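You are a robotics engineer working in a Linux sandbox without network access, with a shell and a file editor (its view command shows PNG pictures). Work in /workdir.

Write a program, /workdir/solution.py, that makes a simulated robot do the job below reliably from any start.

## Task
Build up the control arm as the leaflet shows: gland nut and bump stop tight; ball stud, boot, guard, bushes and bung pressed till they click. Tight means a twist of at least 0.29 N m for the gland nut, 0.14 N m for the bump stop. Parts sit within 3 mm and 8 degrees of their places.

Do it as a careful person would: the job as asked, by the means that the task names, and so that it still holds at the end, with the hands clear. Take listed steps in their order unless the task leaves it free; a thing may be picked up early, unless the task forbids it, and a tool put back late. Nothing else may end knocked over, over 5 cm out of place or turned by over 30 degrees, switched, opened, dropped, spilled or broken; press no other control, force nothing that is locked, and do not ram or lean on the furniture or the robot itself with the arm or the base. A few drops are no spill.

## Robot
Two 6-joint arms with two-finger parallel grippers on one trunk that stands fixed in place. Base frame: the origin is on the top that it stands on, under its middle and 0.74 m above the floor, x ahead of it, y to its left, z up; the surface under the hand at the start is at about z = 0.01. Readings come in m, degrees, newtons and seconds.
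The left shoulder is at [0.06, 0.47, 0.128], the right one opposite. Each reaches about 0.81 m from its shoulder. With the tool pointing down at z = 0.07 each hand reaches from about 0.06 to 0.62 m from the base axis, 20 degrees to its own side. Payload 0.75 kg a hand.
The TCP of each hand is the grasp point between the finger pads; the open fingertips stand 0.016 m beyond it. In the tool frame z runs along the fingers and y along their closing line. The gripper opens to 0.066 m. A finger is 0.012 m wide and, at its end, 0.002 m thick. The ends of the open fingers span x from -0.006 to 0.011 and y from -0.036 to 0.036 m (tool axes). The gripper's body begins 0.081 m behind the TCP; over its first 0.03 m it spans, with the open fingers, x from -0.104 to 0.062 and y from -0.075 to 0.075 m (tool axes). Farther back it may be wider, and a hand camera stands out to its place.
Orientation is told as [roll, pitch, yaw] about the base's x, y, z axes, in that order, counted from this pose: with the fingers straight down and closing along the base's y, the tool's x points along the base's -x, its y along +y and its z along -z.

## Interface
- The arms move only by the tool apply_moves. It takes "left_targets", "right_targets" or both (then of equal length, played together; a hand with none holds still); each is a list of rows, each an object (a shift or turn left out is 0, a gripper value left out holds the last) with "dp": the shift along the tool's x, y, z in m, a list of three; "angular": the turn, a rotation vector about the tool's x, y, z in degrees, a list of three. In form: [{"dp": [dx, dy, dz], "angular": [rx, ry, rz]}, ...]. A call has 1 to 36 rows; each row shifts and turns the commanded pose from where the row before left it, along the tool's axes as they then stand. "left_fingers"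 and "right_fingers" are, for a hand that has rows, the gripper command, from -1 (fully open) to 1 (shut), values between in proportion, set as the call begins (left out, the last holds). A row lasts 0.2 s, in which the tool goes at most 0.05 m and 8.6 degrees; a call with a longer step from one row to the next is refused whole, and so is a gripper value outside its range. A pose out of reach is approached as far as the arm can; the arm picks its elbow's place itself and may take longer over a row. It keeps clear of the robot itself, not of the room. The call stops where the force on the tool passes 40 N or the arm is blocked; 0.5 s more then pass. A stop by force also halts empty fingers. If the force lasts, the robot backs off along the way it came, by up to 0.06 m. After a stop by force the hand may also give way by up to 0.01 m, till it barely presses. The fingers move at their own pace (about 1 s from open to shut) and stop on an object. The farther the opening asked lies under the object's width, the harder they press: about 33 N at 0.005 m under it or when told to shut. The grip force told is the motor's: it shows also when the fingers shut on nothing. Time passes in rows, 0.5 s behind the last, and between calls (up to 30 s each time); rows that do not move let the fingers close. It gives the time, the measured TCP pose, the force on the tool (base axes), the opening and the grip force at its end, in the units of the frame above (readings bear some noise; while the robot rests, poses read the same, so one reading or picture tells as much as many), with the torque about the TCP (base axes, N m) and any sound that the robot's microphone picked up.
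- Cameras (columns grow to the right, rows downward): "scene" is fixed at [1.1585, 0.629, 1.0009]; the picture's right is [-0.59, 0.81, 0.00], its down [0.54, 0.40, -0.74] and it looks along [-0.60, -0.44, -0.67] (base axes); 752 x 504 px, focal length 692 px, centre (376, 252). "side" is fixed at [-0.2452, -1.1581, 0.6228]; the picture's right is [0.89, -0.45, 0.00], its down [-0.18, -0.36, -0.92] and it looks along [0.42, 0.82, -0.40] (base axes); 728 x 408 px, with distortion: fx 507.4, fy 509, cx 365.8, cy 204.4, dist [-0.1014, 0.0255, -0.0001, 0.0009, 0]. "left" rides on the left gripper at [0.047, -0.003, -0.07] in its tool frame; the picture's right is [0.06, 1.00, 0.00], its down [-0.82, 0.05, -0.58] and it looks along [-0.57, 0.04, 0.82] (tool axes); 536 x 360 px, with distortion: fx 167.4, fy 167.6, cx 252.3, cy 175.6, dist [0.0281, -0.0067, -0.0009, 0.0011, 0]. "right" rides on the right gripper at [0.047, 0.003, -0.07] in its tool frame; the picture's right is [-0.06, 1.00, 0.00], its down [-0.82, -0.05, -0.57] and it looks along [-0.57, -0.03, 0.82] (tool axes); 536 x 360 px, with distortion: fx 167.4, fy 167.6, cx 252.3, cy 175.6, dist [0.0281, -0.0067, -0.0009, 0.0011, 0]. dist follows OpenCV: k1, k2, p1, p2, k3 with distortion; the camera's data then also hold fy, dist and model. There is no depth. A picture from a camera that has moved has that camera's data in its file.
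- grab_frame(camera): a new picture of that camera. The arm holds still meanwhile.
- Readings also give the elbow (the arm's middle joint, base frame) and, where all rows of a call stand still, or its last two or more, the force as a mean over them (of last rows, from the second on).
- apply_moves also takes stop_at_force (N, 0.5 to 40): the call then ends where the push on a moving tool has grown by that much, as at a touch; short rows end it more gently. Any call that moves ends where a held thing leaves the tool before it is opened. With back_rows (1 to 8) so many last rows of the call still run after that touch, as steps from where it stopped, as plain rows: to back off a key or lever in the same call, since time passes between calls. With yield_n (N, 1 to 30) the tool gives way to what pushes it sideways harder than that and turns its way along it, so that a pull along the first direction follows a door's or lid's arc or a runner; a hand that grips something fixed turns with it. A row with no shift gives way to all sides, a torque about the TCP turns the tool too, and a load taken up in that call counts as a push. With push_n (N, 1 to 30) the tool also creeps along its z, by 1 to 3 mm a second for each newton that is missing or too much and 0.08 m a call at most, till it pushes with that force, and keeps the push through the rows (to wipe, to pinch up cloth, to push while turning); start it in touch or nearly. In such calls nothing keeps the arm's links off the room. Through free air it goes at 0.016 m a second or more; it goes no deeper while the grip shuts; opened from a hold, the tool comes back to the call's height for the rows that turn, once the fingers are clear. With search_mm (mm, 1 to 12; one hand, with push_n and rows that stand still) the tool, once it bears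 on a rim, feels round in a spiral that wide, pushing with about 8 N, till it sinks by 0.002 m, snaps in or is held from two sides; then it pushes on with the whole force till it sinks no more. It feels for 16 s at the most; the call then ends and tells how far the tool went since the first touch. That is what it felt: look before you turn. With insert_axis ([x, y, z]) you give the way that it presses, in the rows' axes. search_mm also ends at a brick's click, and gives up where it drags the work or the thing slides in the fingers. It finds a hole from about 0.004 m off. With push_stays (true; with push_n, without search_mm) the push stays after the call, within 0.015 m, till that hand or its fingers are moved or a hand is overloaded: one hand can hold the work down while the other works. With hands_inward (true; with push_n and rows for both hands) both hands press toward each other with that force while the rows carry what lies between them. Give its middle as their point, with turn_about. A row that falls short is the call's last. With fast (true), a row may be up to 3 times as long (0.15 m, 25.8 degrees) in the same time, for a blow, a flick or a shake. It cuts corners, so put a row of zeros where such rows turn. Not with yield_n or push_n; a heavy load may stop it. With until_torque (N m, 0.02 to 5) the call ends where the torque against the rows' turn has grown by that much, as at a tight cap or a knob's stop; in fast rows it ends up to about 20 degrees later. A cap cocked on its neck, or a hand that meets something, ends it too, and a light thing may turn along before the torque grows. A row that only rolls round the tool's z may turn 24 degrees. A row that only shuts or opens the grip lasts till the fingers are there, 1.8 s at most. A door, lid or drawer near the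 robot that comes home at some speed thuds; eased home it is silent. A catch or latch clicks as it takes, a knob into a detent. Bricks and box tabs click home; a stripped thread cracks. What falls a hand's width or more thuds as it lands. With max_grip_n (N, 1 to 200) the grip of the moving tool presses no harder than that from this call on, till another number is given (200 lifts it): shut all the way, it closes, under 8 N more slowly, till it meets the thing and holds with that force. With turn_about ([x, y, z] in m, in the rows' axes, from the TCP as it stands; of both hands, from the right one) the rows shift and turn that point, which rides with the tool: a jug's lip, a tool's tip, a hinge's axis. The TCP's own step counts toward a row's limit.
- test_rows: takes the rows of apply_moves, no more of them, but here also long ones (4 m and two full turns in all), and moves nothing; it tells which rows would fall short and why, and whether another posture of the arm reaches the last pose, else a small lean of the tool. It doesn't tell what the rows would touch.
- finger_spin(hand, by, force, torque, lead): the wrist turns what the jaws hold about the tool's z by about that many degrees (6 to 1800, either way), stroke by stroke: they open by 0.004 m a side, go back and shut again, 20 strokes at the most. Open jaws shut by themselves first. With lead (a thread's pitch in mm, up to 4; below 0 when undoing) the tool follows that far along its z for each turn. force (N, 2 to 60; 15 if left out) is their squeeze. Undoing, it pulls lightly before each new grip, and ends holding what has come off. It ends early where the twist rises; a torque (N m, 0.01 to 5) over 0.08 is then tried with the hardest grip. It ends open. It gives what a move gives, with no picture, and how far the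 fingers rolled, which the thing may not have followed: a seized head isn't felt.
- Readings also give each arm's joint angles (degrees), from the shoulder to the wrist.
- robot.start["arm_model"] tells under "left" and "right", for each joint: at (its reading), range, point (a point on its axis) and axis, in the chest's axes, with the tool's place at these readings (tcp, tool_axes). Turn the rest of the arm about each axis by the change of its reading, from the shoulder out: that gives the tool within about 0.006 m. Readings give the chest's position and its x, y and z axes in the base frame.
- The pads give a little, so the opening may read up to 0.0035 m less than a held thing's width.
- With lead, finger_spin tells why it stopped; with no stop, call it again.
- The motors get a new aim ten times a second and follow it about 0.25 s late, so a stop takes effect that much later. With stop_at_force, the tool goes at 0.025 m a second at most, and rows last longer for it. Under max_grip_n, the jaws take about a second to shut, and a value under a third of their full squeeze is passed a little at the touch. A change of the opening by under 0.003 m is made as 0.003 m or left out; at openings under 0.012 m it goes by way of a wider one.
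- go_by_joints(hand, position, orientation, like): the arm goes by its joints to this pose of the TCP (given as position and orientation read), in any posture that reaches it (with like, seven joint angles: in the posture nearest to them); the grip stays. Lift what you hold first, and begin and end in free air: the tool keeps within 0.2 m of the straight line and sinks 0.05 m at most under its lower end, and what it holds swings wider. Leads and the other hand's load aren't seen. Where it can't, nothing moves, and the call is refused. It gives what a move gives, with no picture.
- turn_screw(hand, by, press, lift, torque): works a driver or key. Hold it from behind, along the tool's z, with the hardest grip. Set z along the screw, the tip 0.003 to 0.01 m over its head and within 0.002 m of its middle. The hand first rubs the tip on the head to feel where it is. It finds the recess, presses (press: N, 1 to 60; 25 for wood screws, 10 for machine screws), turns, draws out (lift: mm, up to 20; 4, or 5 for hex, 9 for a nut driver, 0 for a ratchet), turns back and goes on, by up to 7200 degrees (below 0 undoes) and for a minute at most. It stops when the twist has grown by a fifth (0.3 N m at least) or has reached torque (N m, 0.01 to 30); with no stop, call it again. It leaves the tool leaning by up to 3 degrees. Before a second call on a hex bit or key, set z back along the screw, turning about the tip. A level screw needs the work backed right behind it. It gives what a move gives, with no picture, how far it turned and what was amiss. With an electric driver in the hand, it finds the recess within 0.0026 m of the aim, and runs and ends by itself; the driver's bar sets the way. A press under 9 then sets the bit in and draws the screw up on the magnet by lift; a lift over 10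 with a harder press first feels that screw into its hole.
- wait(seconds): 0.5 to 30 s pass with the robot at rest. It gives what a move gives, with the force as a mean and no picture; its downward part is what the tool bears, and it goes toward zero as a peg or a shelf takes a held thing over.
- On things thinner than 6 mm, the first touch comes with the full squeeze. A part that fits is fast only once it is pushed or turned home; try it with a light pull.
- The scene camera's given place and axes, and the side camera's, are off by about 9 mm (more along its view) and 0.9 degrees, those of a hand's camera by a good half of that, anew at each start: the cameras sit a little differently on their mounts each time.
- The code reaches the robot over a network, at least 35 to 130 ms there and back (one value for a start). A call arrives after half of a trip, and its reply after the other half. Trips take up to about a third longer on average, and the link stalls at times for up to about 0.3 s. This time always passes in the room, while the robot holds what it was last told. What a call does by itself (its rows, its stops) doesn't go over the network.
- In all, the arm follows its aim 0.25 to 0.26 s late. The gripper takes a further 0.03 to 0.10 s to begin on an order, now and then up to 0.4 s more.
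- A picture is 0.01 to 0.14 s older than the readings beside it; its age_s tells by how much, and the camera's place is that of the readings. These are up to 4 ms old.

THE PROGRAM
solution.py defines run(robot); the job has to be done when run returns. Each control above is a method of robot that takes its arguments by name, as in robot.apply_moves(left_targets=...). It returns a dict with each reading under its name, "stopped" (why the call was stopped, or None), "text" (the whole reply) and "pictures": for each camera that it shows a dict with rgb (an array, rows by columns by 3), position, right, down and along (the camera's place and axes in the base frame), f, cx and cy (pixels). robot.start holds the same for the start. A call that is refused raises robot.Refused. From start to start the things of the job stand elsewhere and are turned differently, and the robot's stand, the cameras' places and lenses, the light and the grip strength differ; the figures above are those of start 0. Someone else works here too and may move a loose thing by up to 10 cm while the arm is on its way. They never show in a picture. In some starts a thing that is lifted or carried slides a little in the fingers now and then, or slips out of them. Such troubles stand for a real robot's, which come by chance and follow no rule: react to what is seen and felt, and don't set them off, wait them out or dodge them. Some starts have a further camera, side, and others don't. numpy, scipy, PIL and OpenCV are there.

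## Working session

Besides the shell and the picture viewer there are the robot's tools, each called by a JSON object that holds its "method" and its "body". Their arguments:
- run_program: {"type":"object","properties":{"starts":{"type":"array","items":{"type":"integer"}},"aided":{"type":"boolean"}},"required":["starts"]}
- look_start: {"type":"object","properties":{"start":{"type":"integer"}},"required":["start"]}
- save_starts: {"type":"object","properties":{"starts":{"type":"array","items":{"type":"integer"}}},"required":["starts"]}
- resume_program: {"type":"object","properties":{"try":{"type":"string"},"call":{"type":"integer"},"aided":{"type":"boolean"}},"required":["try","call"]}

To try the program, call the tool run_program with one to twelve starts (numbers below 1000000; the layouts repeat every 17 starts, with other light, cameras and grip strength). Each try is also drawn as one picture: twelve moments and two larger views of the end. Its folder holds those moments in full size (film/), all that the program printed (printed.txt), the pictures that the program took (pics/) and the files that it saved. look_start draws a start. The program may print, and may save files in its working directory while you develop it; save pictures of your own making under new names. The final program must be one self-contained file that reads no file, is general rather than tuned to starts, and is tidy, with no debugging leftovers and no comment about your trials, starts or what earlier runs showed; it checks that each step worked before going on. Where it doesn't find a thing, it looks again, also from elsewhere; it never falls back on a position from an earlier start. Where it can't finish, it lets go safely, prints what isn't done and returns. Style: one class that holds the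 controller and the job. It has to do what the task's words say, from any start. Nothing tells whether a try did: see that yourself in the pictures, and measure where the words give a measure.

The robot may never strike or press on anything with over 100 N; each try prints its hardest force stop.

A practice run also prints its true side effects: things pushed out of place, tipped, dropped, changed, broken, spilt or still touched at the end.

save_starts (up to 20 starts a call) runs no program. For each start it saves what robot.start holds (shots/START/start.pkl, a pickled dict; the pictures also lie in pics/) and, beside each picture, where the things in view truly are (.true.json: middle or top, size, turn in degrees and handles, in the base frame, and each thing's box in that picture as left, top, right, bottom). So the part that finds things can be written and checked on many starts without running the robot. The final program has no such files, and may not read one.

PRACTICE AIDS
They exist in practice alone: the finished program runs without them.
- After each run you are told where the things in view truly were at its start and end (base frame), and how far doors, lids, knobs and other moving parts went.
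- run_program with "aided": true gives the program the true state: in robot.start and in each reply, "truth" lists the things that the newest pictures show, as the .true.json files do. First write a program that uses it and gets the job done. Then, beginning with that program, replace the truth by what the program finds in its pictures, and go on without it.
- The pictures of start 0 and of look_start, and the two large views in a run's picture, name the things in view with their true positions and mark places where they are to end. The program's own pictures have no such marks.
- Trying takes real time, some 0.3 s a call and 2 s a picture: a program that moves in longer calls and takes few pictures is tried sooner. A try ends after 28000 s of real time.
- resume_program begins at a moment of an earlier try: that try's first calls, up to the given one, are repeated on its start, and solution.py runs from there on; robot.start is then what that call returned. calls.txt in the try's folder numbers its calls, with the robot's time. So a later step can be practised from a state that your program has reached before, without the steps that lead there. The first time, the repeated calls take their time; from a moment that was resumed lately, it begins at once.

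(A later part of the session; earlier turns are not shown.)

```bash
cd /workdir; ls; ls runs | tail -30; wc -l src/*; cat src/50_core.py
```

```text
dev
pics
runs
shots
solution.py
src
start0
tmp
010_start5
011_start0
011_start11
011_start9
012_start0
013_start0
014_start1
014_start10
014_start12
014_start13
014_start14
014_start2
014_start3
014_start4
014_start5
014_start6
014_start7
014_start8
015_start10
016_start10
017_start12
017_start13
017_start14
017_start15
017_start3
017_start4
017_start5
017_start6
017_start7
017_start8
  168 src/10_geometry.py
  305 src/20_vision.py
   86 src/30_things.py
   64 src/35_parts.py
  124 src/40_finding.py
   80 src/45_planning.py
  580 src/50_core.py
    4 src/90_run.py
 1411 total
# ---------------------------------------------------------------- the job

STILL = {"dp": [0, 0, 0]}
TOUCH, HARDEST = 6, 34
# Where the left hand looks from (x, y, z, yaw, pitch); the right hand mirrors it.
GAUGE_STATIONS = [(0.36, 0.22, 0.16, -100, -25), (0.4, 0.12, 0.15, -45, 0), (0.3, 0.05, 0.2, 0, 0),
                  (0.22, 0, 0.14, 20, -15), (0.22, 0.1, 0.15, -20, -25)]
TABLE_STATIONS = [(0.16, 0.18, 0.24, 0, 20), (0.16, 0.18, 0.24, 45, 20), (0.28, 0.34, 0.24, 90, 0),
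                  (0.46, 0.26, 0.24, 90, 20), (0.46, 0.42, 0.24, 45, 0), (0.52, 0.5, 0.24, 45, 0),
                  (0.58, 0.5, 0.24, 0, -20), (0.28, 0.58, 0.24, -90, 0)]
SEARCH_SHIFTS = [(0, 0, 0, 0, 0), (-0.02, 0.03, 0.01, -35, 0), (0, 0.04, 0.02, 25, 0)]
PARKED = (0.32, 0.5, 0.22, -10, 0)
TABLE = grid(np.arange(0, 0.76, 0.004), np.arange(-0.68, 0.68, 0.004), [0])


def station_pose(arm, station):
    x, y, z, yaw, pitch = station
    return tool_pose((x, arm.side * y, z), arm.side * yaw, pitch)


def row_of(step):
    return {"dp": step[:3, 3].tolist(), "angular": (turn_vector(step[:3, :3]) / DEG).tolist()}


def whitener(covariance):
    return np.linalg.inv(np.linalg.cholesky(covariance))


class Job:
    """The controller and the job. A mishap that calls for a new attempt raises RuntimeError."""

    def __init__(self, robot):
        self.robot, self.readings, self.clicked = robot, robot.start, False
        self.arms = [SimpleNamespace(
            hand=hand, side=side, errors=np.zeros(len(ARM_DOUBT)), sightings=[], held=None, parked=False,
            shoulder=np.add(robot.start["chest position"], robot.start["arm_model"][hand]["point"][1]))
            for hand, side in zip(HANDS, (1, -1))]
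        for arm in self.arms:
            arm.stated_mount = inverse(self.read(arm)) @ make_view(robot.start["pictures"][arm.hand]).read
            arm.mount = arm.stated_mount
        self.trunk = MAST + [post(*arm.shoulder[:2] / MM, radius, 0, top) for arm in self.arms
                             for radius, top in ((100, 20), (60, 150))]
        self.fixture = self.leaflet = None
        self.things, self.todo, self.fitted = [], list(STEPS), []

    @property
    def step(self):
        return self.todo[0]

    # ------------------------------------------------------------ moving

    def act(self, control, **arguments):
        self.readings = getattr(self.robot, control)(**arguments)
        heard = str(self.readings.get("heard"))
        if "snap" in heard or "pop" in heard:
            self.clicked = heard.rfind("snap") > heard.rfind("pop")
        return self.readings

    def read(self, arm):
        angles = Rotation.from_euler("xyz", self.readings[arm.hand + "_orientation"], degrees=True)
        return pose(self.readings[arm.hand + "_position"], angles.as_matrix() @ TOOL_DOWN)

    def tool(self, arm):
        return true_pose(arm.shoulder, arm.errors, self.read(arm))

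    def opening(self, arm):
        return self.readings[arm.hand + "_gripper_width"]

    def load(self, arm):
        """The force and the torque on the tool."""
        return np.r_[self.readings[arm.hand + "_ft_force"], self.readings[arm.hand + "_ft_torque"]]

    def play(self, arm, rows, opening=None, **options):
        """Runs rows, and checks that they ran to their end and that nothing was lost."""
        if opening is not None:
            options[arm.hand + "_fingers"] = float(np.clip(1 - 2 * opening / WIDEST, -1, 1))
        arm.parked = False
        for first in range(0, len(rows), 36):
            reply = self.act("apply_moves", **{arm.hand + "_targets": rows[first:first + 36]}, **options)
            if arm.held is not None and self.opening(arm) < 0.5 * self.step.width:
                arm.held = None
                raise RuntimeError("it slipped out of the fingers")
            if reply["stopped"] and not {"push_n", "stop_at_force", "until_torque"} & set(options) or "out of reach" in reply["text"]:
                raise RuntimeError(f"the {arm.hand} arm stopped: {reply['stopped'] or 'out of reach'}")

    def move(self, arm, *stations, pace=0.04, **options):
        """Takes the tool through true poses, in straight lines, by at most pace in a row."""
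        way = [self.read(arm)]
        for station in stations:
            end = read_pose(arm.shoulder, arm.errors, within(arm, station))
            twist = twist_of(inverse(way[-1]) @ end)
            way += between(way[-1], end, 1 + int(max(np.linalg.norm(twist[:3]) / pace,
                                                     np.linalg.norm(twist[3:]) / (8.3 * DEG))))
        self.play(arm, [row_of(inverse(a) @ b) for a, b in zip(way, way[1:])], **options)

    def lift(self, arm, distance, **options):
        tool = self.tool(arm)
        self.move(arm, *between(tool, raised(tool, distance), 1 + int(distance / 0.018)), **options)

    def sink(self, arm, goal):
        """Comes down on a pose in steps, each of which takes up what the joints'
        friction has left over from the one before. Tells whether the way was free."""
        for stride in [0.008, 0.014] + [0.02] * 12:
            height = (self.tool(arm) - goal)[2, 3]
            if height < MM or self.load(arm)[2] > TOUCH:
                break
            self.move(arm, raised(goal, max(0.4 * height - 2 * MM, height - stride, 0)), pace=0.005, stop_at_force=19)
            if self.readings["stopped"]:
                break
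        return (self.tool(arm) - goal)[2, 3] < 2 * MM

    def press(self, arm, force, rows=6, **options):
        """Creeps straight down, however the tool leans, till it pushes lightly."""
        self.play(arm, [STILL] * rows, push_n=force, insert_axis=(-self.tool(arm)[2, :3]).tolist(), **options)

    def exert(self, arm, force, anchor=None, **options):
        """Has a tool that bears on something push with this force, straight down, and draws it
        back over a read pose. Each soft joint is sent as far beyond its place as its share asks."""
        read = self.read(arm)
        anchor = read if anchor is None else raised(anchor, (read - anchor)[2, 3])
        slopes = jacobian(arm.shoulder, arm_joints(arm.shoulder, read))
        twist = slopes @ (slopes.T @ (self.load(arm) - force * np.eye(6)[2]) / STIFFNESS)
        step = twist_of(inverse(read) @ anchor) + adjoint(pose(rotation=read[:3, :3].T)) @ twist
        self.play(arm, [row_of(nudge(step / 2))] * 2, **options)

    def relax(self, arm):
        """Takes back a push that the soft joints keep up."""
        for _ in range(3):
            if self.load(arm)[2] > 3 or np.hypot(*self.load(arm)[:2]) > 6:
                self.exert(arm, 0)

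    def gaps(self, points, ignored=None):
        """How far points are from all that is known to stand on the table."""
        solids = self.trunk + [thing.post for thing in self.things + self.fitted if thing is not ignored]
        gaps = [gap_to(solid, points) for solid in solids]
        if self.fixture is not None:
            local = carry(inverse(self.fixture), points)
            gaps += [gap_to(solid, local) for solid in FIXTURE]
        if self.leaflet is not None:
            gaps.append(gap_to_leaflet(carry(inverse(self.leaflet), points)))
        return np.min(gaps, 0)

    def crowding(self, tools, points, ignored=None):
        return crowding(self.gaps(np.array([carry(tool, points) for tool in tools]), ignored).min(1))

    def travel(self, arm, goal, **options):
        """Goes up, round and down to a pose, on the lowest way that keeps clear."""
        start, points = self.tool(arm), hand_points(self.opening(arm))
        if arm.held is not None:
            points = np.r_[points, carry(arm.held, circles(self.step.kind.profile))]
        floor = 0.025 + max([0.05] + [step.kind.height for step in self.todo[arm.held is not None:]])
        ways = []
        for height, reach in ((0, REACH), (0.12, REACH), (0.165, REACH), (0.165, 0.45), (0.29, 0.5)):
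            up, over = (within(arm, raised(end, max(max(height, floor) - carry(end, points)[:, 2].min(), 0)), reach)
                        for end in (start, goal))
            swing = swing_between(arm, up, over)
            cost = self.crowding(between(start, up, 3) + swing + between(over, within(arm, goal), 3), points).sum()
            ways.append((cost + 0.2 * len(ways), [up, *swing, goal]))
        self.move(arm, *min(ways, key=lambda way: way[0])[1], **options)

    def park(self, arm):
        if not arm.parked:
            self.travel(arm, station_pose(arm, PARKED))
            arm.parked = True

    def make_room(self, arm):
        self.park(self.arms[arm is self.arms[0]])

    # ------------------------------------------------------------ seeing

    def look(self, arm):
        view = make_view(self.robot.grab_frame(camera=arm.hand)["pictures"][arm.hand])
        view.arm, view.opening, view.held = arm, self.opening(arm), arm.held
        view.tool_read = view.read @ inverse(arm.stated_mount)
        return self.locate(view)

    def locate(self, view):
        """Works out where a hand's picture was truly taken, and what hides the table in it."""
        arm = view.arm
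        view.camera = true_pose(arm.shoulder, arm.errors, view.tool_read) @ arm.mount
        view.masked = cover(view, [carry(inverse(arm.mount), body) for shape in (FINGER, KNUCKLE)
                                   for body in both_fingers(shape, view.opening)], 4)
        view.masked[:3] = view.masked[-3:] = view.masked[:, :3] = view.masked[:, -3:] = True
        if self.leaflet is not None:
            bodies = [corners_of(solid) for solid in self.trunk + [thing.post for thing in self.fitted]]
            bodies += [carry(self.fixture, corners_of(solid)) for solid in FIXTURE] + [carry(self.leaflet, LEAFLET)]
            view.hidden = cover(view, [carry(inverse(view.camera), body) for body in bodies], 2)
        return view

    def fit_mount(self, arm, views):
        """Finds how the camera sits on the hand, from where the open fingers show."""
        steady = SimpleNamespace(**vars(views[0]))
        steady.image = np.percentile([view.rgb for view in views], 70, axis=0).astype(np.float32) @ OPPONENT.T
        steady.masked = np.zeros_like(steady.masked)
        fingers = fit_outline(steady, inverse(arm.stated_mount), partial(finger_outline, WIDEST),
                              spread([4, 4, 7], 0.35, arm.stated_mount), 25)
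        if fingers.support > 0.7:
            arm.mount = inverse(fingers.pose)
        return fingers.support > 0.7

    def search_fixture(self, view):
        places = grid(np.arange(0.2, 0.5, 0.012), np.arange(-0.25, 0.25, 0.012), np.arange(-24, 25, 4) * DEG)
        edges = solids_outline(FIXTURE, view.camera[:3, 3] - places.mean(0))
        matches, shares = rate_places(view, slope_maps(view, 4), edges[edges[:, 6] > 0.6][::3], level_poses(places))
        fits = [self.fit_fixture(view, on_table(*places[k]), 15, 4, 14)
                for k in best_places(places, matches / (shares + 0.15), [0.03, 0.03, 6 * DEG], 6)]
        return max(fits, key=lambda fit: fit.count * fit.support)

    def fit_fixture(self, view, guess, shift, angle, reach):
        guess = inverse(view.camera) @ guess
        doubt = spread(shift, angle, inverse(guess)) + spread([shift, shift, 0], [0, 0, angle / 2])
        return fit_outline(view, guess, partial(solids_outline, FIXTURE), doubt, reach)

    def gauge(self, view, fit):
        """Keeps a picture's sighting of the fixture, and fits the arms' errors to all so far."""
        fit = self.fit_fixture(view, view.camera @ fit.pose, 20, 5, 4)
        if fit.support < 0.6 or fit.count < 130:
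            return False
        to_tool = adjoint(view.arm.mount @ fit.pose)
        doubt = to_tool @ np.linalg.inv(fit.knowledge / 4 + np.eye(6)) @ to_tool.T + spread(0.5, 0.15)
        view.arm.sightings.append((view.tool_read, view.arm.mount @ fit.pose, whitener(doubt)))

        def residuals(values):
            rows = []
            for arm, errors in zip(self.arms, values[3:].reshape(2, -1)):
                rows += [weights @ twist_of(inverse(true_pose(arm.shoulder, errors, read))
                                            @ on_table(*values[:3]) @ inverse(seen))
                         for read, seen, weights in arm.sightings]
                # The errors all but cancel in the place of a tool held straight ahead.
                ahead = tool_pose(arm.shoulder + 0.45 * X_AXIS)
                rows += [errors / ARM_DOUBT, (true_pose(arm.shoulder, errors, ahead) - ahead)[:3, 3] / (1.5 * MM)]
            return np.concatenate(rows)

        seen = view.camera @ fit.pose
        values = robust_fit(residuals, np.r_[seen[:2, 3], np.arctan2(seen[1, 0], seen[0, 0]),
                                             self.arms[0].errors, self.arms[1].errors])
        self.fixture = on_table(*values[:3])
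        self.arms[0].errors, self.arms[1].errors = values[3:].reshape(2, -1)
        return True

    def tour(self, arm, stations):
        """Takes a picture at each station, and parks the arm."""
        self.make_room(arm)
        views = []
        for station in stations:
            self.travel(arm, station_pose(arm, station), opening=WIDEST)
            views.append(self.look(arm))
        self.park(arm)
        return views

    def survey(self):
        """Measures the arms' errors, and finds the fixture, the leaflet and the parts."""
        views = []
        for arm in self.arms[::-1]:
            for shift in SEARCH_SHIFTS:
                own = self.tour(arm, np.add(GAUGE_STATIONS + TABLE_STATIONS, shift))
                if self.fit_mount(arm, own) and self.gauge(own[2], self.search_fixture(self.locate(own[2]))):
                    break
            else:
                raise RuntimeError("the control arm wasn't found")
            for view in (own[k] for k in (3, 4, 1, 0)):
                self.gauge(view, self.fit_fixture(self.locate(view), self.fixture, 5, 1.5, 12))
            views += own
        self.leaflet = find_leaflet([self.locate(view) for view in views if abs(view.camera[1, 3]) < 0.33])
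        self.scan([self.locate(view) for view in views], TABLE)

    def scan(self, views, points):
        """Brings the list of loose things up to date, as far as the views show these points."""
        names = [step.name for step in self.todo] + ["nest"]
        found = find_things(views, points, [(name, np.eye(4)) for name in dict.fromkeys(names)])
< truncated lines 320-339 >
...rm: apart(arm.shoulder, centre))
        self.make_room(arm)
        bearing, views = np.arctan2(*(centre - arm.shoulder)[1::-1]) / DEG, []
        for yaw in (-70, 0, 70):
            self.travel(arm, tool_pose((*centre[:2], 0.24), bearing + yaw), opening=WIDEST)
            views.append(self.look(arm))
        self.scan(views, TABLE[apart(TABLE, centre) < 0.25])

    def search_table(self, shift):
        stations = np.add(GAUGE_STATIONS[1:3] + TABLE_STATIONS, shift)
        self.scan([view for arm in self.arms for view in self.tour(arm, stations)], TABLE)

    def look_past(self, arm):
        """Measures how the held part sits in the fingers, and gives the view with the part masked."""
        view, kind = self.look(arm), self.step.kind
        guess, grip = inverse(arm.mount) @ arm.held, inverse(arm.held) @ pose(FINGERTIP)
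        still, slid = (fit_outline(view, guess, partial(turned_outline, kind), doubt, reach) for doubt, reach in (
            (spread(1, [0.5, 0.7, 0.1], grip), 5), (spread([4, 1, 4], [0.5, 6, 0.1], grip), 14)))
        arm.held = arm.mount @ (slid if slid.support > max(1.4 * still.support, still.support + 0.25) else still).pose
        view.masked |= cover(view, [carry(inverse(arm.mount) @ arm.held, circles(kind.profile[k:k + 2]))
                                    for k in range(len(kind.profile) - 1)], 4)
        return view

    # ------------------------------------------------------------ picking and placing

    def best_turn(self, arm, place, grasp, rise, points, ignored=None):
        """The cost of the best turn about a part's axis for a grasp, and the grasp so turned.
        The arm has to reach it also when it is higher by rise."""
        tools = place @ YAWS @ grasp
        costs = np.array([max(strain(arm, tool), strain(arm, raised(tool, rise))) for tool in tools])
        reached = np.isfinite(costs)
        if reached.any():
            costs[reached] += self.crowding(tools[reached], points, ignored)
        return costs.min(), YAWS[costs.argmin()] @ grasp

    def seat_turn(self, arm, grasp):
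        step = self.step
        return self.best_turn(arm, raised(self.fixture @ pose(step.seat), step.rest), grasp,
                              step.top - step.rest + 0.008, HAND_BODY)

    def plan(self, thing):
        """Chooses the arm and the grasp: one with which the part can be fitted, if there
        is one, and else one with which it can be put down at a better place."""
        step, plans = self.step, []
        for arm, lean, fitting in product(self.arms, LEANS, (True, False)):
            if not fitting or abs(lean) <= step.lean:
                height = step.grip if fitting else step.hold
                depth = step.kind.height - height
                cost, grasp = self.best_turn(arm, thing.pose, grasp_of(height, lean), 0.015, hand_points(WIDEST), thing)
                cost += (lean / 9) ** 2 + self.seat_turn(arm, grasp)[0] if fitting else (lean / 20) ** 2 + 20
                plans.append(SimpleNamespace(cost=cost, arm=arm, grasp=grasp, depth=depth, fitting=fitting))
        best = min(plans, key=lambda plan: plan.cost)
        if best.cost > 250:
            self.things = [other for other in self.things if other is not thing]
            raise RuntimeError("no hand gets at it")
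        return best

    def approach(self):
        """Brings an open hand over the part, following it if it was moved meanwhile."""
        thing = self.seek()
        for _ in range(5):
            plan, expected = self.plan(thing), thing.middle
            self.make_room(plan.arm)
            self.travel(plan.arm, raised(thing.pose @ plan.grasp, plan.depth + 0.05), opening=WIDEST)
            self.scan([self.look(plan.arm)], TABLE[apart(TABLE, expected) < 0.11])
            thing = self.seek(expected)
            if (apart(thing.middle, expected) < 0.015
                    and self.crowding([thing.pose @ plan.grasp], hand_points(WIDEST), thing)[0] < plan.cost + 30):
                return thing, plan
        raise RuntimeError("it doesn't stay where it was seen")

    def pick(self, thing, plan):
        arm, step = plan.arm, self.step
        self.move(arm, raised(thing.pose @ plan.grasp, plan.depth + 0.012), pace=0.015)
        seen = examine([self.look(arm)], step.name, thing.pose)
        place = raised(seen.pose, seen.lift)
        if seen.score < 0.4 or not self.sink(arm, place @ plan.grasp):
            raise RuntimeError("the fingers didn't get round it")
        self.things = [other for other in self.things if other is not thing]
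        self.exert(arm, -0.5, opening=0, max_grip_n=step.squeeze)
        self.play(arm, [STILL], 0)
        if abs(self.opening(arm) - step.width) > 0.006:
            raise RuntimeError("the fingers didn't shut on it")
        arm.held = inverse(self.tool(arm)) @ place
        arm.held[1, 3] = 0
        self.lift(arm, 0.04)
        self.look_past(arm)

    def let_go(self, arm, opening, clearance):
        """Opens the fingers and raises their tips to a height."""
        self.relax(arm)
        arm.held = None
        self.play(arm, [STILL], opening, max_grip_n=200)
        self.lift(arm, max(clearance - carry(self.tool(arm), FINGERTIP)[2], 0) + 0.008)

    def free_place(self, arm):
        """A free place to stand the held part on, from which a hand can take it to its seat."""
        step, upright = self.step, grasp_of(self.step.grip, 0)
        taker = min(self.arms, key=lambda other: min(
            self.seat_turn(other, grasp_of(step.grip, lean))[0] + (lean / 9) ** 2 + 5 * (other is not arm)
            for lean in LEANS if abs(lean) <= step.lean))
        spots = grid(np.arange(0.08, 0.5, 0.01), np.arange(-0.55, 0.55, 0.01), [0])
        room = self.gaps(spots) - step.kind.radius
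        merits = np.minimum(room, 0.05) / 0.01 - 3 * apart(spots, self.tool(arm)[:3, 3])
        for other in (arm, taker):
            merits -= (np.maximum(np.abs(apart(spots, other.shoulder) - 0.38) - 0.12, 0) / 0.03) ** 2
        options = []
        for k in best_places(spots, (merits + 10) * (room > 0.008), 0.025, 10):
            cost, grasp = self.best_turn(arm, pose(spots[k]), inverse(arm.held), 0.03, hand_points(WIDEST))
            cost += self.best_turn(taker, pose(spots[k]), upright, 0.015, hand_points(WIDEST))[0]
            options.append((cost - merits[k], pose(spots[k]), grasp))
        cost, place, grasp = min(options, key=lambda option: option[0], default=(np.inf, None, None))
        if cost > 250:
            raise LookupError(f"there is no room to put the {step.name} down")
        return place, grasp

    def put_down(self, arm):
        step = self.step
        for _ in range(3):
            place, grasp = self.free_place(arm)
            self.travel(arm, raised(place @ grasp, 0.07))
            self.scan([self.look_past(arm)], TABLE[apart(TABLE, place[:3, 3]) < 0.09])
            if self.gaps(place[:3, 3]) > step.kind.radius + 0.005:
                break
        if not self.sink(arm, self.aim(arm, raised(place, 3 * MM))):
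            raise RuntimeError("something is where it was to be put down")
        self.press(arm, 3)
        self.things.insert(0, thing_at(step.name, place, 0.5))
        self.let_go(arm, step.width + 0.022, step.kind.height + 0.015)

    def aim(self, arm, place):
        """The tool pose that has the held part's axis at a place, with the least turn."""
        part = self.tool(arm) @ arm.held
        return pose(place[:3, 3], turn(np.cross(part[:3, 2], place[:3, 2])) @ part[:3, :3]) @ inverse(arm.held)

    # ------------------------------------------------------------ fitting

    def hover(self, arm):
        """Brings the part over its seat, and gives the seat's pose as the hand sees it from there."""
        step, seat = self.step, self.fixture @ pose(self.step.seat)
        cost, grasp = self.seat_turn(arm, inverse(arm.held))
        if cost > 250:
            raise RuntimeError("the hand can't bring it to its seat")
        self.travel(arm, raised(seat @ grasp, step.top + 0.04))
        self.move(arm, raised(seat @ grasp, step.top + 0.014), pace=0.006)
        view = self.look_past(arm)
        fit = self.fit_fixture(view, self.fixture, 1.5, 0.4, 5)
        return view.camera @ fit.pose @ pose(step.seat) if fit.support > 0.5 and fit.count > 40 else seat

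    def engage(self, arm, seat):
        """Lowers the part till it rests in its seat, feeling round where it catches."""
        step = self.step
        rest = max(step.rest, step.ledge - carry(inverse(arm.held), FINGER[:4])[:, 2].min())

        def excess():
            return (inverse(seat) @ self.tool(arm) @ arm.held)[2, 3] - rest

        for _ in range(3):
            for gate in (step.top, step.rim, rest):
                self.sink(arm, self.aim(arm, raised(seat, gate + 2 * MM)))
            self.press(arm, 5)
            caught = excess()
            if caught > 0.002:
                self.press(arm, 7, search_mm=3)
                seat[:2, 3] = (self.tool(arm) @ arm.held)[:2, 3]
            if excess() < 0.0035:
                return
            if excess() > caught - 0.0015:
                break
            self.relax(arm)
        raise RuntimeError("it caught on the way into its seat")

    def press_home(self, arm, most):
        """Pushes harder and harder till the part clicks."""
        anchor = self.read(arm)
        for _ in range(7):
            if not self.clicked and self.load(arm)[2] < most - 2:
                self.exert(arm, min(self.load(arm)[2] + 8, most), anchor, max_grip_n=200)

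    def roll(self, arm, angle, **options):
        """Turns the wrist by an angle, as far as it can go; tells how far that was (degrees)."""
        before = self.readings[arm.hand + "_joint angles"][-1]
        angle = np.clip(before + angle, -160, 160) - before
        count = 1 + int(abs(angle) / 24)
        self.play(arm, [{"angular": [0, 0, float(angle / count)]}] * count, **options)
        return self.readings[arm.hand + "_joint angles"][-1] - before

    def tighten(self, arm):
        """Turns on little by little with the hardest grip; tells whether the twist was reached."""
        self.play(arm, [STILL] * 2, 0, max_grip_n=200)
        twists = [0]
        while len(twists) < 12 and min(twists[-2:]) < self.step.torque:
            self.roll(arm, 2.5)
            twists.append(self.load(arm)[5])
        return min(twists[-2:]) >= self.step.torque

    def screw(self, arm, seat):
        """Turns the part down its thread, stroke by stroke; tells whether it came tight."""
        step, foot, stops, arm.held = self.step, self.step.rest, 0, None
        for _ in range(12):
            self.play(arm, [STILL], 0, max_grip_n=20)
            if abs(self.opening(arm) - step.width) > 0.004:
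                return False
            foot -= self.roll(arm, 280, until_torque=0.1) / 360 * PITCH
            if self.readings["stopped"]:
                stops += 1
                # A part that binds high on its thread is first turned back, to let it right itself.
                if foot > step.home + 0.002 and stops < 3:
                    foot -= self.roll(arm, -120) / 360 * PITCH
                elif self.tighten(arm):
                    return True
            self.relax(arm)
            self.play(arm, [STILL], step.width + 0.016)
            self.roll(arm, -320)
            for _ in range(2):
                rotation = self.tool(arm)[:3, :3]
                centred = pose(seat[:3, 3], turn(np.cross(seat[:3, 2], rotation[:, 2])) @ rotation)
                self.move(arm, raised(centred, max(foot, step.home) + 6 * MM + FINGERTIP[2]), pace=0.003)
        return False

    def probe(self, arm, seat):
        """Presses on the part with the fingertips; tells whether it is as low as it should be."""
        opening, height = self.step.probe
        rotation = self.tool(arm)[:3, :3]
        goal = raised(pose(seat[:3, 3], rotation), height + 5 * MM * abs(rotation[2, 0])) @ pose(-FINGERTIP)
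        self.move(arm, raised(goal, max(self.step.rim - height, 0) + 0.014), opening=opening, pace=0.01)
        self.play(arm, [STILL], opening)
        self.sink(arm, raised(goal, 2 * MM))
        self.sink(arm, raised(goal, -4 * MM))
        felt = -0.0028 < (self.tool(arm) - goal)[2, 3] < 0.0028 + bool(self.step.push) * (self.step.rest - self.step.home)
        if felt and self.step.push:
            self.press_home(arm, HARDEST)
        self.let_go(arm, opening + 0.004, max(self.step.top, height) + 0.01)
        return felt

    def install(self, arm):
        step, self.clicked = self.step, False
        seat = self.hover(arm)
        self.engage(arm, seat.copy())
        if step.push:
            self.press_home(arm, step.push)
        if step.probe is None and not self.clicked:
            raise RuntimeError("it didn't click")
        tight = not step.torque or self.screw(arm, seat)
        self.let_go(arm, step.width + 0.022, max(step.rim, step.home + step.kind.height) + 0.01)
        home = step.push and self.clicked or self.probe(arm, seat)
        if not (home and tight and (self.clicked or not step.push)):
            raise LookupError(f"the {step.name} didn't go home")
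        self.lift(arm, max(step.top + 0.02 - carry(self.tool(arm), FINGERTIP)[2], 0.005))
        self.fitted.append(thing_at(step.name, raised(self.fixture @ pose(step.seat), step.home), 1))

    def recover(self):
        """Frees the hands after a mishap; a part that is still held is stood on the table."""
        for arm in self.arms:
            if arm.held is not None:
                self.relax(arm)
                self.lift(arm, max(self.step.top + 0.03 - (self.tool(arm) @ arm.held)[2, 3], 0.01))
                self.put_down(arm)
            elif not arm.parked:
                self.let_go(arm, self.opening(arm) + 0.01, 0.16)

    def do_step(self):
        for _ in range(8):
            try:
                if self.troubled:
                    self.recover()
                self.troubled = False
                thing, plan = self.approach()
                self.pick(thing, plan)
                if plan.fitting:
                    return self.install(plan.arm)
                self.put_down(plan.arm)
            except RuntimeError as mishap:
                print(f"{self.step.name}: {mishap}; trying again")
                self.troubled = True
        raise LookupError(f"the {self.step.name} couldn't be fitted")

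    def build(self):
        self.troubled = False
        try:
            if self.fixture is None:
                self.survey()
            while self.todo:
                self.do_step()
                self.todo.pop(0)
            print("The control arm is built up.")
        except (LookupError, RuntimeError, self.robot.Refused) as failure:
            print(f"Stopped, since {failure}. Not done: {', '.join(step.name for step in self.todo)}.")
            self.recover()
        for arm in self.arms:
            self.park(arm)
```

```bash
cd /workdir; sed -n 252,285p src/50_core.py; cat src/35_parts.py src/40_finding.py src/45_planning.py
```

```text
        """Measures the arms' errors, and finds the fixture, the leaflet and the parts."""
        views = []
        for arm in self.arms[::-1]:
            for shift in SEARCH_SHIFTS:
                own = self.tour(arm, np.add(GAUGE_STATIONS + TABLE_STATIONS, shift))
                if self.fit_mount(arm, own) and self.gauge(own[2], self.search_fixture(self.locate(own[2]))):
                    break
            else:
                raise RuntimeError("the control arm wasn't found")
            for view in (own[k] for k in (3, 4, 1, 0)):
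                self.gauge(view, self.fit_fixture(self.locate(view), self.fixture, 5, 1.5, 12))
            views += own
        self.leaflet = find_leaflet([self.locate(view) for view in views if abs(view.camera[1, 3]) < 0.33])
        self.scan([self.locate(view) for view in views], TABLE)

    def scan(self, views, points):
        """Brings the list of loose things up to date, as far as the views show these points."""
        names = [step.name for step in self.todo] + ["nest"]
        found = find_things(views, points, [(name, np.eye(4)) for name in dict.fromkeys(names)])
        unseen = [thing for thing in self.things if apart(points, thing.middle).min() > 0.004 or not any(
            covered(view, thing.pose[:3, 3]) and in_sight(view, shows(view, corners_of(thing.post))).mean() > 0.7
            for view in views)]
        self.things = likeliest(unseen + found, names)

    def seek(self, near=None):
        """The part for this step; if none is known, looks round where it was, then everywhere."""
        searches = [partial(self.search_table, shift) for shift in SEARCH_SHIFTS[::-1]]
        if near is not None:
            searches.insert(0, partial(self.search_round, near))
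        while True:
            known = [thing for thing in self.things if thing.name == self.step.name]
            if known:
                return known[0] if near is None else min(known, key=lambda thing: apart(thing.middle, near))
            if not searches:
GREY = (-0.04, 0.07), (-0.05, 0.1)
KINDS = {
    "ball cup": turned([(17.5, 0), (17.9, 17)], [(17.9, 17, -1, 1), (14, 17, 1, 1)], 0,
                       (16, 17), [(0, 0.5), *GREY]),
    "ball stud": turned([(4.5, 1.5), (8.5, 3.8), (11.5, 7.3), (13.1, 11.7), (13.1, 16.3), (11.5, 20.7), (8.5, 24.2),
                         (7.9, 26), (7.9, 48), (6.2, 67.3), (5.6, 67.4), (5.6, 92.6), (4.8, 93.6)],
                        [(5.6, 67.4, 1, 1)], 1, (1, 82), [(-1.6, -0.4), *GREY], mirror=67.35),
    "bearing ring": turned([(17.7, 0), (17.8, 9)], [(10.5, 9, 1, 1)], 0,
                           (14, 8), [(-0.9, -0.1), (-0.5, -0.25), (-1.2, -0.5)]),
    "gland nut": turned([(25.8, 0), (25.8, 12.5), (15.2, 12.6), (15.2, 17)], [(11.4, 17, 1, 0.5)], 0,
                        (21, 10), [(-1, 0.4), (0.01, 0.07), (-0.35, 0)]),
    "joint boot": turned([(18.4, 0), (19, 6), (19, 12), (16.7, 17), (12.6, 21), (11.8, 23.2)], [], 1,
                         (13, 10), [(-2.7, -0.7), *GREY]),
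    "stud guard": turned([(23.3, 0), (22, 25), (17.8, 31), (10, 36.5), (10, 63), (13.3, 63.1), (13.3, 66.4)],
                         [(5.2, 66.4, 1, 2)], 0, (17, 18), [(-0.4, 0.2), (-0.32, -0.2), (0.2, 0.36)]),
    "large arm bush": turned([(22.4, 0), (23, 36), (27.8, 36.1), (27.8, 43), (26.6, 44.5)], [(9.4, 44.5, 1, 1)], 1,
                             (22, 41), [(-1.8, -0.6), *GREY]),
    "small arm bush": turned([(18.4, 0), (19, 36), (23.8, 36.1), (23.8, 43), (22.6, 44.5)], [(9.4, 44.5, 1, 1)], 1,
                             (19, 41), [(-1.8, -0.6), *GREY]),
    "bush sleeve": turned([(8.7, 0), (8.8, 48)], [(5.85, 48, 1, 2)], 1,
                          (1.5, 46), [(-2.7, -0.2), (-0.03, 0.2), (-0.3, 0.08)]),
    "bump stop": turned([(17.2, 0), (17.2, 10), (13, 11), (15.6, 14), (15.6, 22), (11, 23), (12.8, 26.5), (6, 40)],
                        [], 0, (9, 12), [(-0.9, 0.1), (0.1, 0.26), (-1.2, -0.55)]),
    "drain bung": turned([(5.5, 0), (6.5, 10), (11.2, 10.1), (11.2, 18.5), (10.2, 20)], [], 0,
                         (6, 15), [(-0.7, 0.1), (0.38, 0.8), (-0.55, -0.15)]),
    "nest": turned([(21, 4), (21, 18)], [(21, 18, -1, 1), (14.5, 18, 1, 1)], 0, (18, 18), [(0, 0.5), *GREY]),
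}


def step_of(name, seat, grip, width, lean, heights, probe, ledge=0, push=0, torque=0, hold=None, squeeze=200):
    """A step of the leaflet, in mm, degrees, N and N m.

    The fingertips hold the part at the height grip over its foot (at hold when it is only
    put down elsewhere), where it has that width; the tool may lean off its axis by lean.
    The heights tell where its foot clears all at the seat, where it meets the rim if it
    is off centre, where it rests under a light push, and where it is home; at the height
    ledge the fingertips meet the seat. The probe is an opening of the fingers and the
    height at which their tips then feel the fitted part. A part that has to click is
    pushed with up to push while it is held.
    """
    top, rim, rest, home = np.array(heights) * MM
    return SimpleNamespace(
        name=name, kind=KINDS[name], seat=np.array([*seat, 0]) * MM, grip=grip * MM, hold=(hold or grip) * MM,
        width=width * MM, lean=lean, top=top, rim=rim, rest=rest, home=home, probe=probe and np.array(probe) * MM,
        ledge=ledge * MM, push=push, torque=torque, squeeze=squeeze)


PITCH = 1.5 * MM
STEPS = [
    step_of("ball cup", HOUSING, 11, 35, 10, (63.5, 63.5, 38, 37.5), (0, 44), ledge=65, hold=5),
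    step_of("ball stud", HOUSING, 72, 10.5, 30, (63.5, 54, 47, 42), None, push=30),
    step_of("bearing ring", HOUSING, 6, 35, 0, (136, 63.5, 55, 54.5), (25, 65.4), ledge=65, hold=3),
    step_of("gland nut", HOUSING, 4, 52, 0, (136, 63.5, 62.3, 56.7), (38, 71), torque=0.38),
    step_of("joint boot", HOUSING, 4, 33, 10, (136, 76, 70, 69.5), (28, 90), push=24, squeeze=12),
    step_of("stud guard", HOUSING, 10, 44, 20, (136, 100, 74.5, 71), (14, 139), push=24),
    step_of("large arm bush", LARGE_EYE, 39, 55.5, 10, (58.8, 58.8, 24, 22.7), (30, 70), ledge=60, push=5),
    step_of("small arm bush", SMALL_EYE, 39, 47, 10, (58.8, 58.8, 24, 22.7), (28, 70), ledge=60, push=5),
    step_of("bush sleeve", LARGE_EYE, 30, 17, 20, (67.2, 67.2, 23, 22), (12, 71.5), ledge=69),
    step_of("bush sleeve", SMALL_EYE, 30, 17, 20, (67.2, 67.2, 23, 22), (12, 71.5), ledge=69),
    step_of("bump stop", PAD, 6, 33, 0, (62, 62, 60.3, 54.3), (0, 96), torque=0.2),
    step_of("drain bung", BOSS, 13.5, 21.5, 20, (62, 62, 58, 53), (4, 75.5), ledge=63.5, push=22),
]


# ---------------------------------------------------------------- finding

TINTS = np.array([[1 / 3, 1 / 3, 1 / 3], [1, -1, 0], [0, -1, 1]], np.float32)


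def tints(view, colours):
    """Brightness, redness and blueness, as log ratios to the table's colour."""
    table = np.median(view.rgb[::5, ::5][~(view.masked | view.hidden)[::5, ::5]], 0)
    return np.log((colours + np.float32(12)) / np.float32(table + 12)) @ TINTS.T


def shows(view, points):
    """Where points of the room show in a view."""
    return pixels(view, carry(inverse(view.camera), points))


def covered(view, points):
    spots = pixel_index(view, shows(view, points))
    return ~view.masked[spots] & ~view.hidden[spots] & (np.linalg.norm(points - view.camera[:3, 3], axis=-1) < FARTHEST)


def bare(view, points):
    """Which points a view shows with nothing but plain table round them."""
    busy = (slope_maps(view, 2).max(0) > 100) | (np.abs(tints(view, view.rgb)) > (0.45, 0.12, 0.2)).any(2) | view.masked
    room = cv2.distanceTransform(np.uint8(~busy), cv2.DIST_L2, 3)[pixel_index(view, shows(view, points))]
    return covered(view, points) & (room * carry(inverse(view.camera), points)[:, 2] > 0.016 * view.focal[0])


def tint_match(view, kind, place):
    """How well the colour at a place suits a kind, from 0 to 1."""
    spots = shows(view, carry(place, kind.paint))
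    spots = spots[in_sight(view, spots)]
    if len(spots) < 3:
        return 0.5
    tint = np.median(tints(view, sample(view.rgb, spots[None])[0]), 0)
    excess = (tint - np.clip(tint, *kind.tint)) / (0.3, 0.1, 0.2)
    return 1 / (1 + excess @ excess)


def thing_at(name, place, score, lift=0.0):
    """A thing and the post that it takes up; lift is how much higher it looked."""
    kind = KINDS[name]
    middle, points = carry(place, Z_AXIS * kind.height / 2), carry(place, circles(kind.profile))
    radius = np.linalg.norm((points - middle)[:, :2], axis=1).max()
    return SimpleNamespace(name=name, kind=kind, pose=place, score=score, lift=lift, middle=middle,
                           post=post(*middle[:2] / MM, radius / MM, 0, points[:, 2].max() / MM))


def apart(one, other):
    return np.linalg.norm((one - other)[..., :2], axis=-1)


def likeliest(things, names):
    """The best things that don't overlap, as many of each as there are names."""
    kept, names = [], list(names)
    for thing in sorted(things, key=lambda thing: -thing.score):
        if not any(apart(thing.middle, other.middle) < 0.8 * (thing.kind.radius + other.kind.radius) for other in kept):
            kept.append(thing)
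    return [thing for k, thing in enumerate(kept)
            if sum(other.name == thing.name for other in kept[:k]) < names.count(thing.name)]


def level(place, like):
    """A fitted place, set back to the height and the tilt of another."""
    swing = turn_vector(place[:3, :3] @ like[:3, :3].T)[2]
    return pose((*place[:2, 3], like[2, 3]), turn(Z_AXIS * swing) @ like[:3, :3])


def examine(views, name, place, shift=3):
    """Fits a kind within some mm of a place in each view, and scores how well it is borne out."""
    kind, places, weights, scores = KINDS[name], [place], [1e-9], [0.0]
    middle = carry(place, Z_AXIS * kind.height / 2)
    swing = 0.01 if abs(place[2, 2]) > 0.99 else 8
    doubt = spread([shift, shift, 0.7], [0.2, 0.2, swing], inverse(place) @ pose(middle))
    for view in views:
        distance = np.linalg.norm(view.camera[:3, 3] - middle)
        if covered(view, place[:3, 3]):
            fit = fit_outline(view, inverse(view.camera) @ place, partial(turned_outline, kind), doubt,
                              2 + shift * MM * view.focal[0] / distance)
            places.append(view.camera @ fit.pose)
            weights.append((fit.seen / distance) ** 2)
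            scores.append(fit.support * tint_match(view, kind, places[-1]) * min(0.4 + fit.seen, 1))
    seen = places[np.argmax(np.multiply(weights, scores))]
    return thing_at(name, level(seen, place), np.average(scores, weights=weights), seen[2, 3] - place[2, 3])


def find_things(views, points, wanted):
    """The likeliest places, among points, of things given by name and attitude."""
    middles = points + 6 * MM * Z_AXIS
    points = points[np.any([covered(view, middles) for view in views], 0)
                    & ~np.any([bare(view, middles) for view in views], 0)]
    numbers = np.unique(np.floor(points / 0.06), axis=0, return_inverse=True)[1].ravel()
    tiles = [numbers == number for number in np.unique(numbers)]
    merits = np.array([[covered(view, points[tile]).mean() / np.linalg.norm(view.camera[:3, 3] - points[tile].mean(0))
                        for tile in tiles] for view in views])
    sums = np.zeros((len(wanted), 2, len(points)))
    for view, chosen in zip(views, (merits > 0) & (merits >= np.sort(merits, 0)[-4:][0])):
        maps = slope_maps(view, 2)
        for tile in compress(tiles, chosen):
            eye = view.camera[:3, 3] - points[tile].mean(0)
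            for total, (name, attitude) in zip(sums, wanted):
                edges = turned_outline(KINDS[name], carry(inverse(attitude), eye))[::2]
                total[:, tile] += rate_places(view, maps, edges, shifted(attitude, points[tile]))
    ratings = sums[:, 0] / (sums[:, 1] + 0.3)
    found = []
    for name in dict(wanted):
        rows = np.flatnonzero([name == other for other, _ in wanted])
        for k in best_places(points, ratings[rows].max(0), 0.025, 8, 0.3):
            found.append(examine(views, name, pose(points[k]) @ wanted[rows[ratings[rows, k].argmax()]][1]))
    return [thing for thing in found if thing.score > 0.45]


def find_leaflet(views):
    """The pose at which the leaflet's board lies best on the views' edges."""
    best = np.array([0.6, 0, 0])
    for counts, step, slack in (((16, 26, 6), 0.012, 4), ((5, 5, 4), 0.003, 2)):
        places = best + grid(*[np.arange(-n, n + 1) for n in counts]) * step * [1, 1, 4]
        matches, shares = sum(rate_places(view, slope_maps(view, slack), LEAFLET_EDGES, level_poses(places))
                              for view in views)
        scores = matches / (shares + 0.5)
        best = places[scores.argmax()]
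    return on_table(*best)


# ---------------------------------------------------------------- planning

WIDEST = 0.066
REACH = 0.585
FINGERTIP = np.array([2, 0, 16]) * MM
LEANS = (0, -10, 10, -20, 20, -30, 30, -40)
YAWS = level_poses(grid([0], [0], np.arange(0, 360, 15) * DEG))
HAND_BODY = np.r_[grid(np.linspace(-104, 62, 10), np.linspace(-35, 35, 5), [-81]),
                  grid(np.linspace(-40, 40, 5), (-75, -55, 55, 75), [-81]),
                  grid((35, 52, 70), (-22, 0, 22), [-62]),
                  grid((-104, 75), (-35, 0, 35), (-110, -140)),
                  grid((-40, 0, 40), (-75, 75), (-110, -140))] * MM


def tool_pose(position, yaw=0.0, pitch=0.0):
    """A tool pose; with a pitch below 0 the fingers point ahead (degrees)."""
    return pose(position, turn(Z_AXIS * yaw * DEG) @ turn(Y_AXIS * pitch * DEG) @ TOOL_DOWN)


def grasp_of(height, lean):
    """The tool's pose in a part's axes, with the fingertips' lowest corner at a height."""
    return tool_pose(Z_AXIS * (height + 5 * MM * abs(np.sin(lean * DEG))), 0, lean) @ pose(-FINGERTIP)


def between(start, end, count):
    """The poses at even steps along a straight line, without its start."""
    swing = turn_vector(start[:3, :3].T @ end[:3, :3])
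    return [pose(start[:3, 3] + share * (end - start)[:3, 3], start[:3, :3] @ turn(share * swing))
            for share in np.arange(1, count + 1) / count]


def swing_between(arm, start, end):
    """The poses on the way that turns each joint evenly."""
    joints = np.array([arm_joints(arm.shoulder, tool) for tool in (start, end)])
    count = 2 + int(max(np.linalg.norm((end - start)[:3, 3]) / 0.033, np.ptp(joints, axis=0).max() / (7 * DEG)))
    return [arm_chain(arm.shoulder, angles)[0] for angles in np.linspace(*joints, count)[1:]]


def within(arm, tool, reach=REACH):
    """A tool pose, drawn towards the shoulder as far as the arm's reach asks."""
    wrist = wrist_offset(arm.shoulder + arm.errors[6:9], tool)
    share = np.sqrt(max(reach ** 2 - wrist[2] ** 2, 0.04)) / np.hypot(*wrist[:2])
    return pose(wrist * [1, 1, 0] * min(share - 1, 0)) @ tool


def strain(arm, tool):
    """How awkward a pose is for an arm; infinite beyond its joints' ranges."""
    shoulder = arm.shoulder + arm.errors[6:9]
    wrist, joints = wrist_offset(shoulder, tool), np.abs(arm_joints(shoulder, tool)) / DEG
    reach = np.linalg.norm(wrist)
    if reach > REACH or np.hypot(*wrist[:2]) < 0.12 or joints[4] < 18 or (joints > (150, 68, 170, 80, 122, 160)).any():
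        return np.inf
    return (max(reach - 0.53, 0) / 0.035) ** 2 + (joints[3] / 25) ** 2 + (joints[5] / 90) ** 2


def hand_points(opening):
    """Points on the hand's surface, in the tool's axes."""
    finger = np.r_[np.linspace(FINGER[:4], FINGER[4:8], 6).reshape(-1, 3), FINGER[8:], KNUCKLE]
    return np.vstack(both_fingers(finger, opening) + [HAND_BODY])


def gap_to(solid, points):
    """How far points lie outside a post or a slab, and all beneath it."""
    if hasattr(solid, "radius"):
        aside = apart(points, solid.centre) - solid.radius
    else:
        aside = (points @ solid.outward.T - (solid.corners * solid.outward).sum(1)).max(-1)
    return np.maximum(aside, points[..., 2] - solid.top)


def gap_to_leaflet(points):
    front = unit(np.cross(LEAFLET[1] - LEAFLET[0], LEAFLET[2] - LEAFLET[1]))
    return np.maximum((points - LEAFLET[0]) @ front, (np.abs(points) - LEAFLET.max(0)).max(-1))


def crowding(gaps):
    """The cost of coming this near to something."""
    return (np.maximum(0.025 - gaps, 0) / 0.012) ** 2 + 30 * np.maximum(4 - gaps / MM, 0)
```

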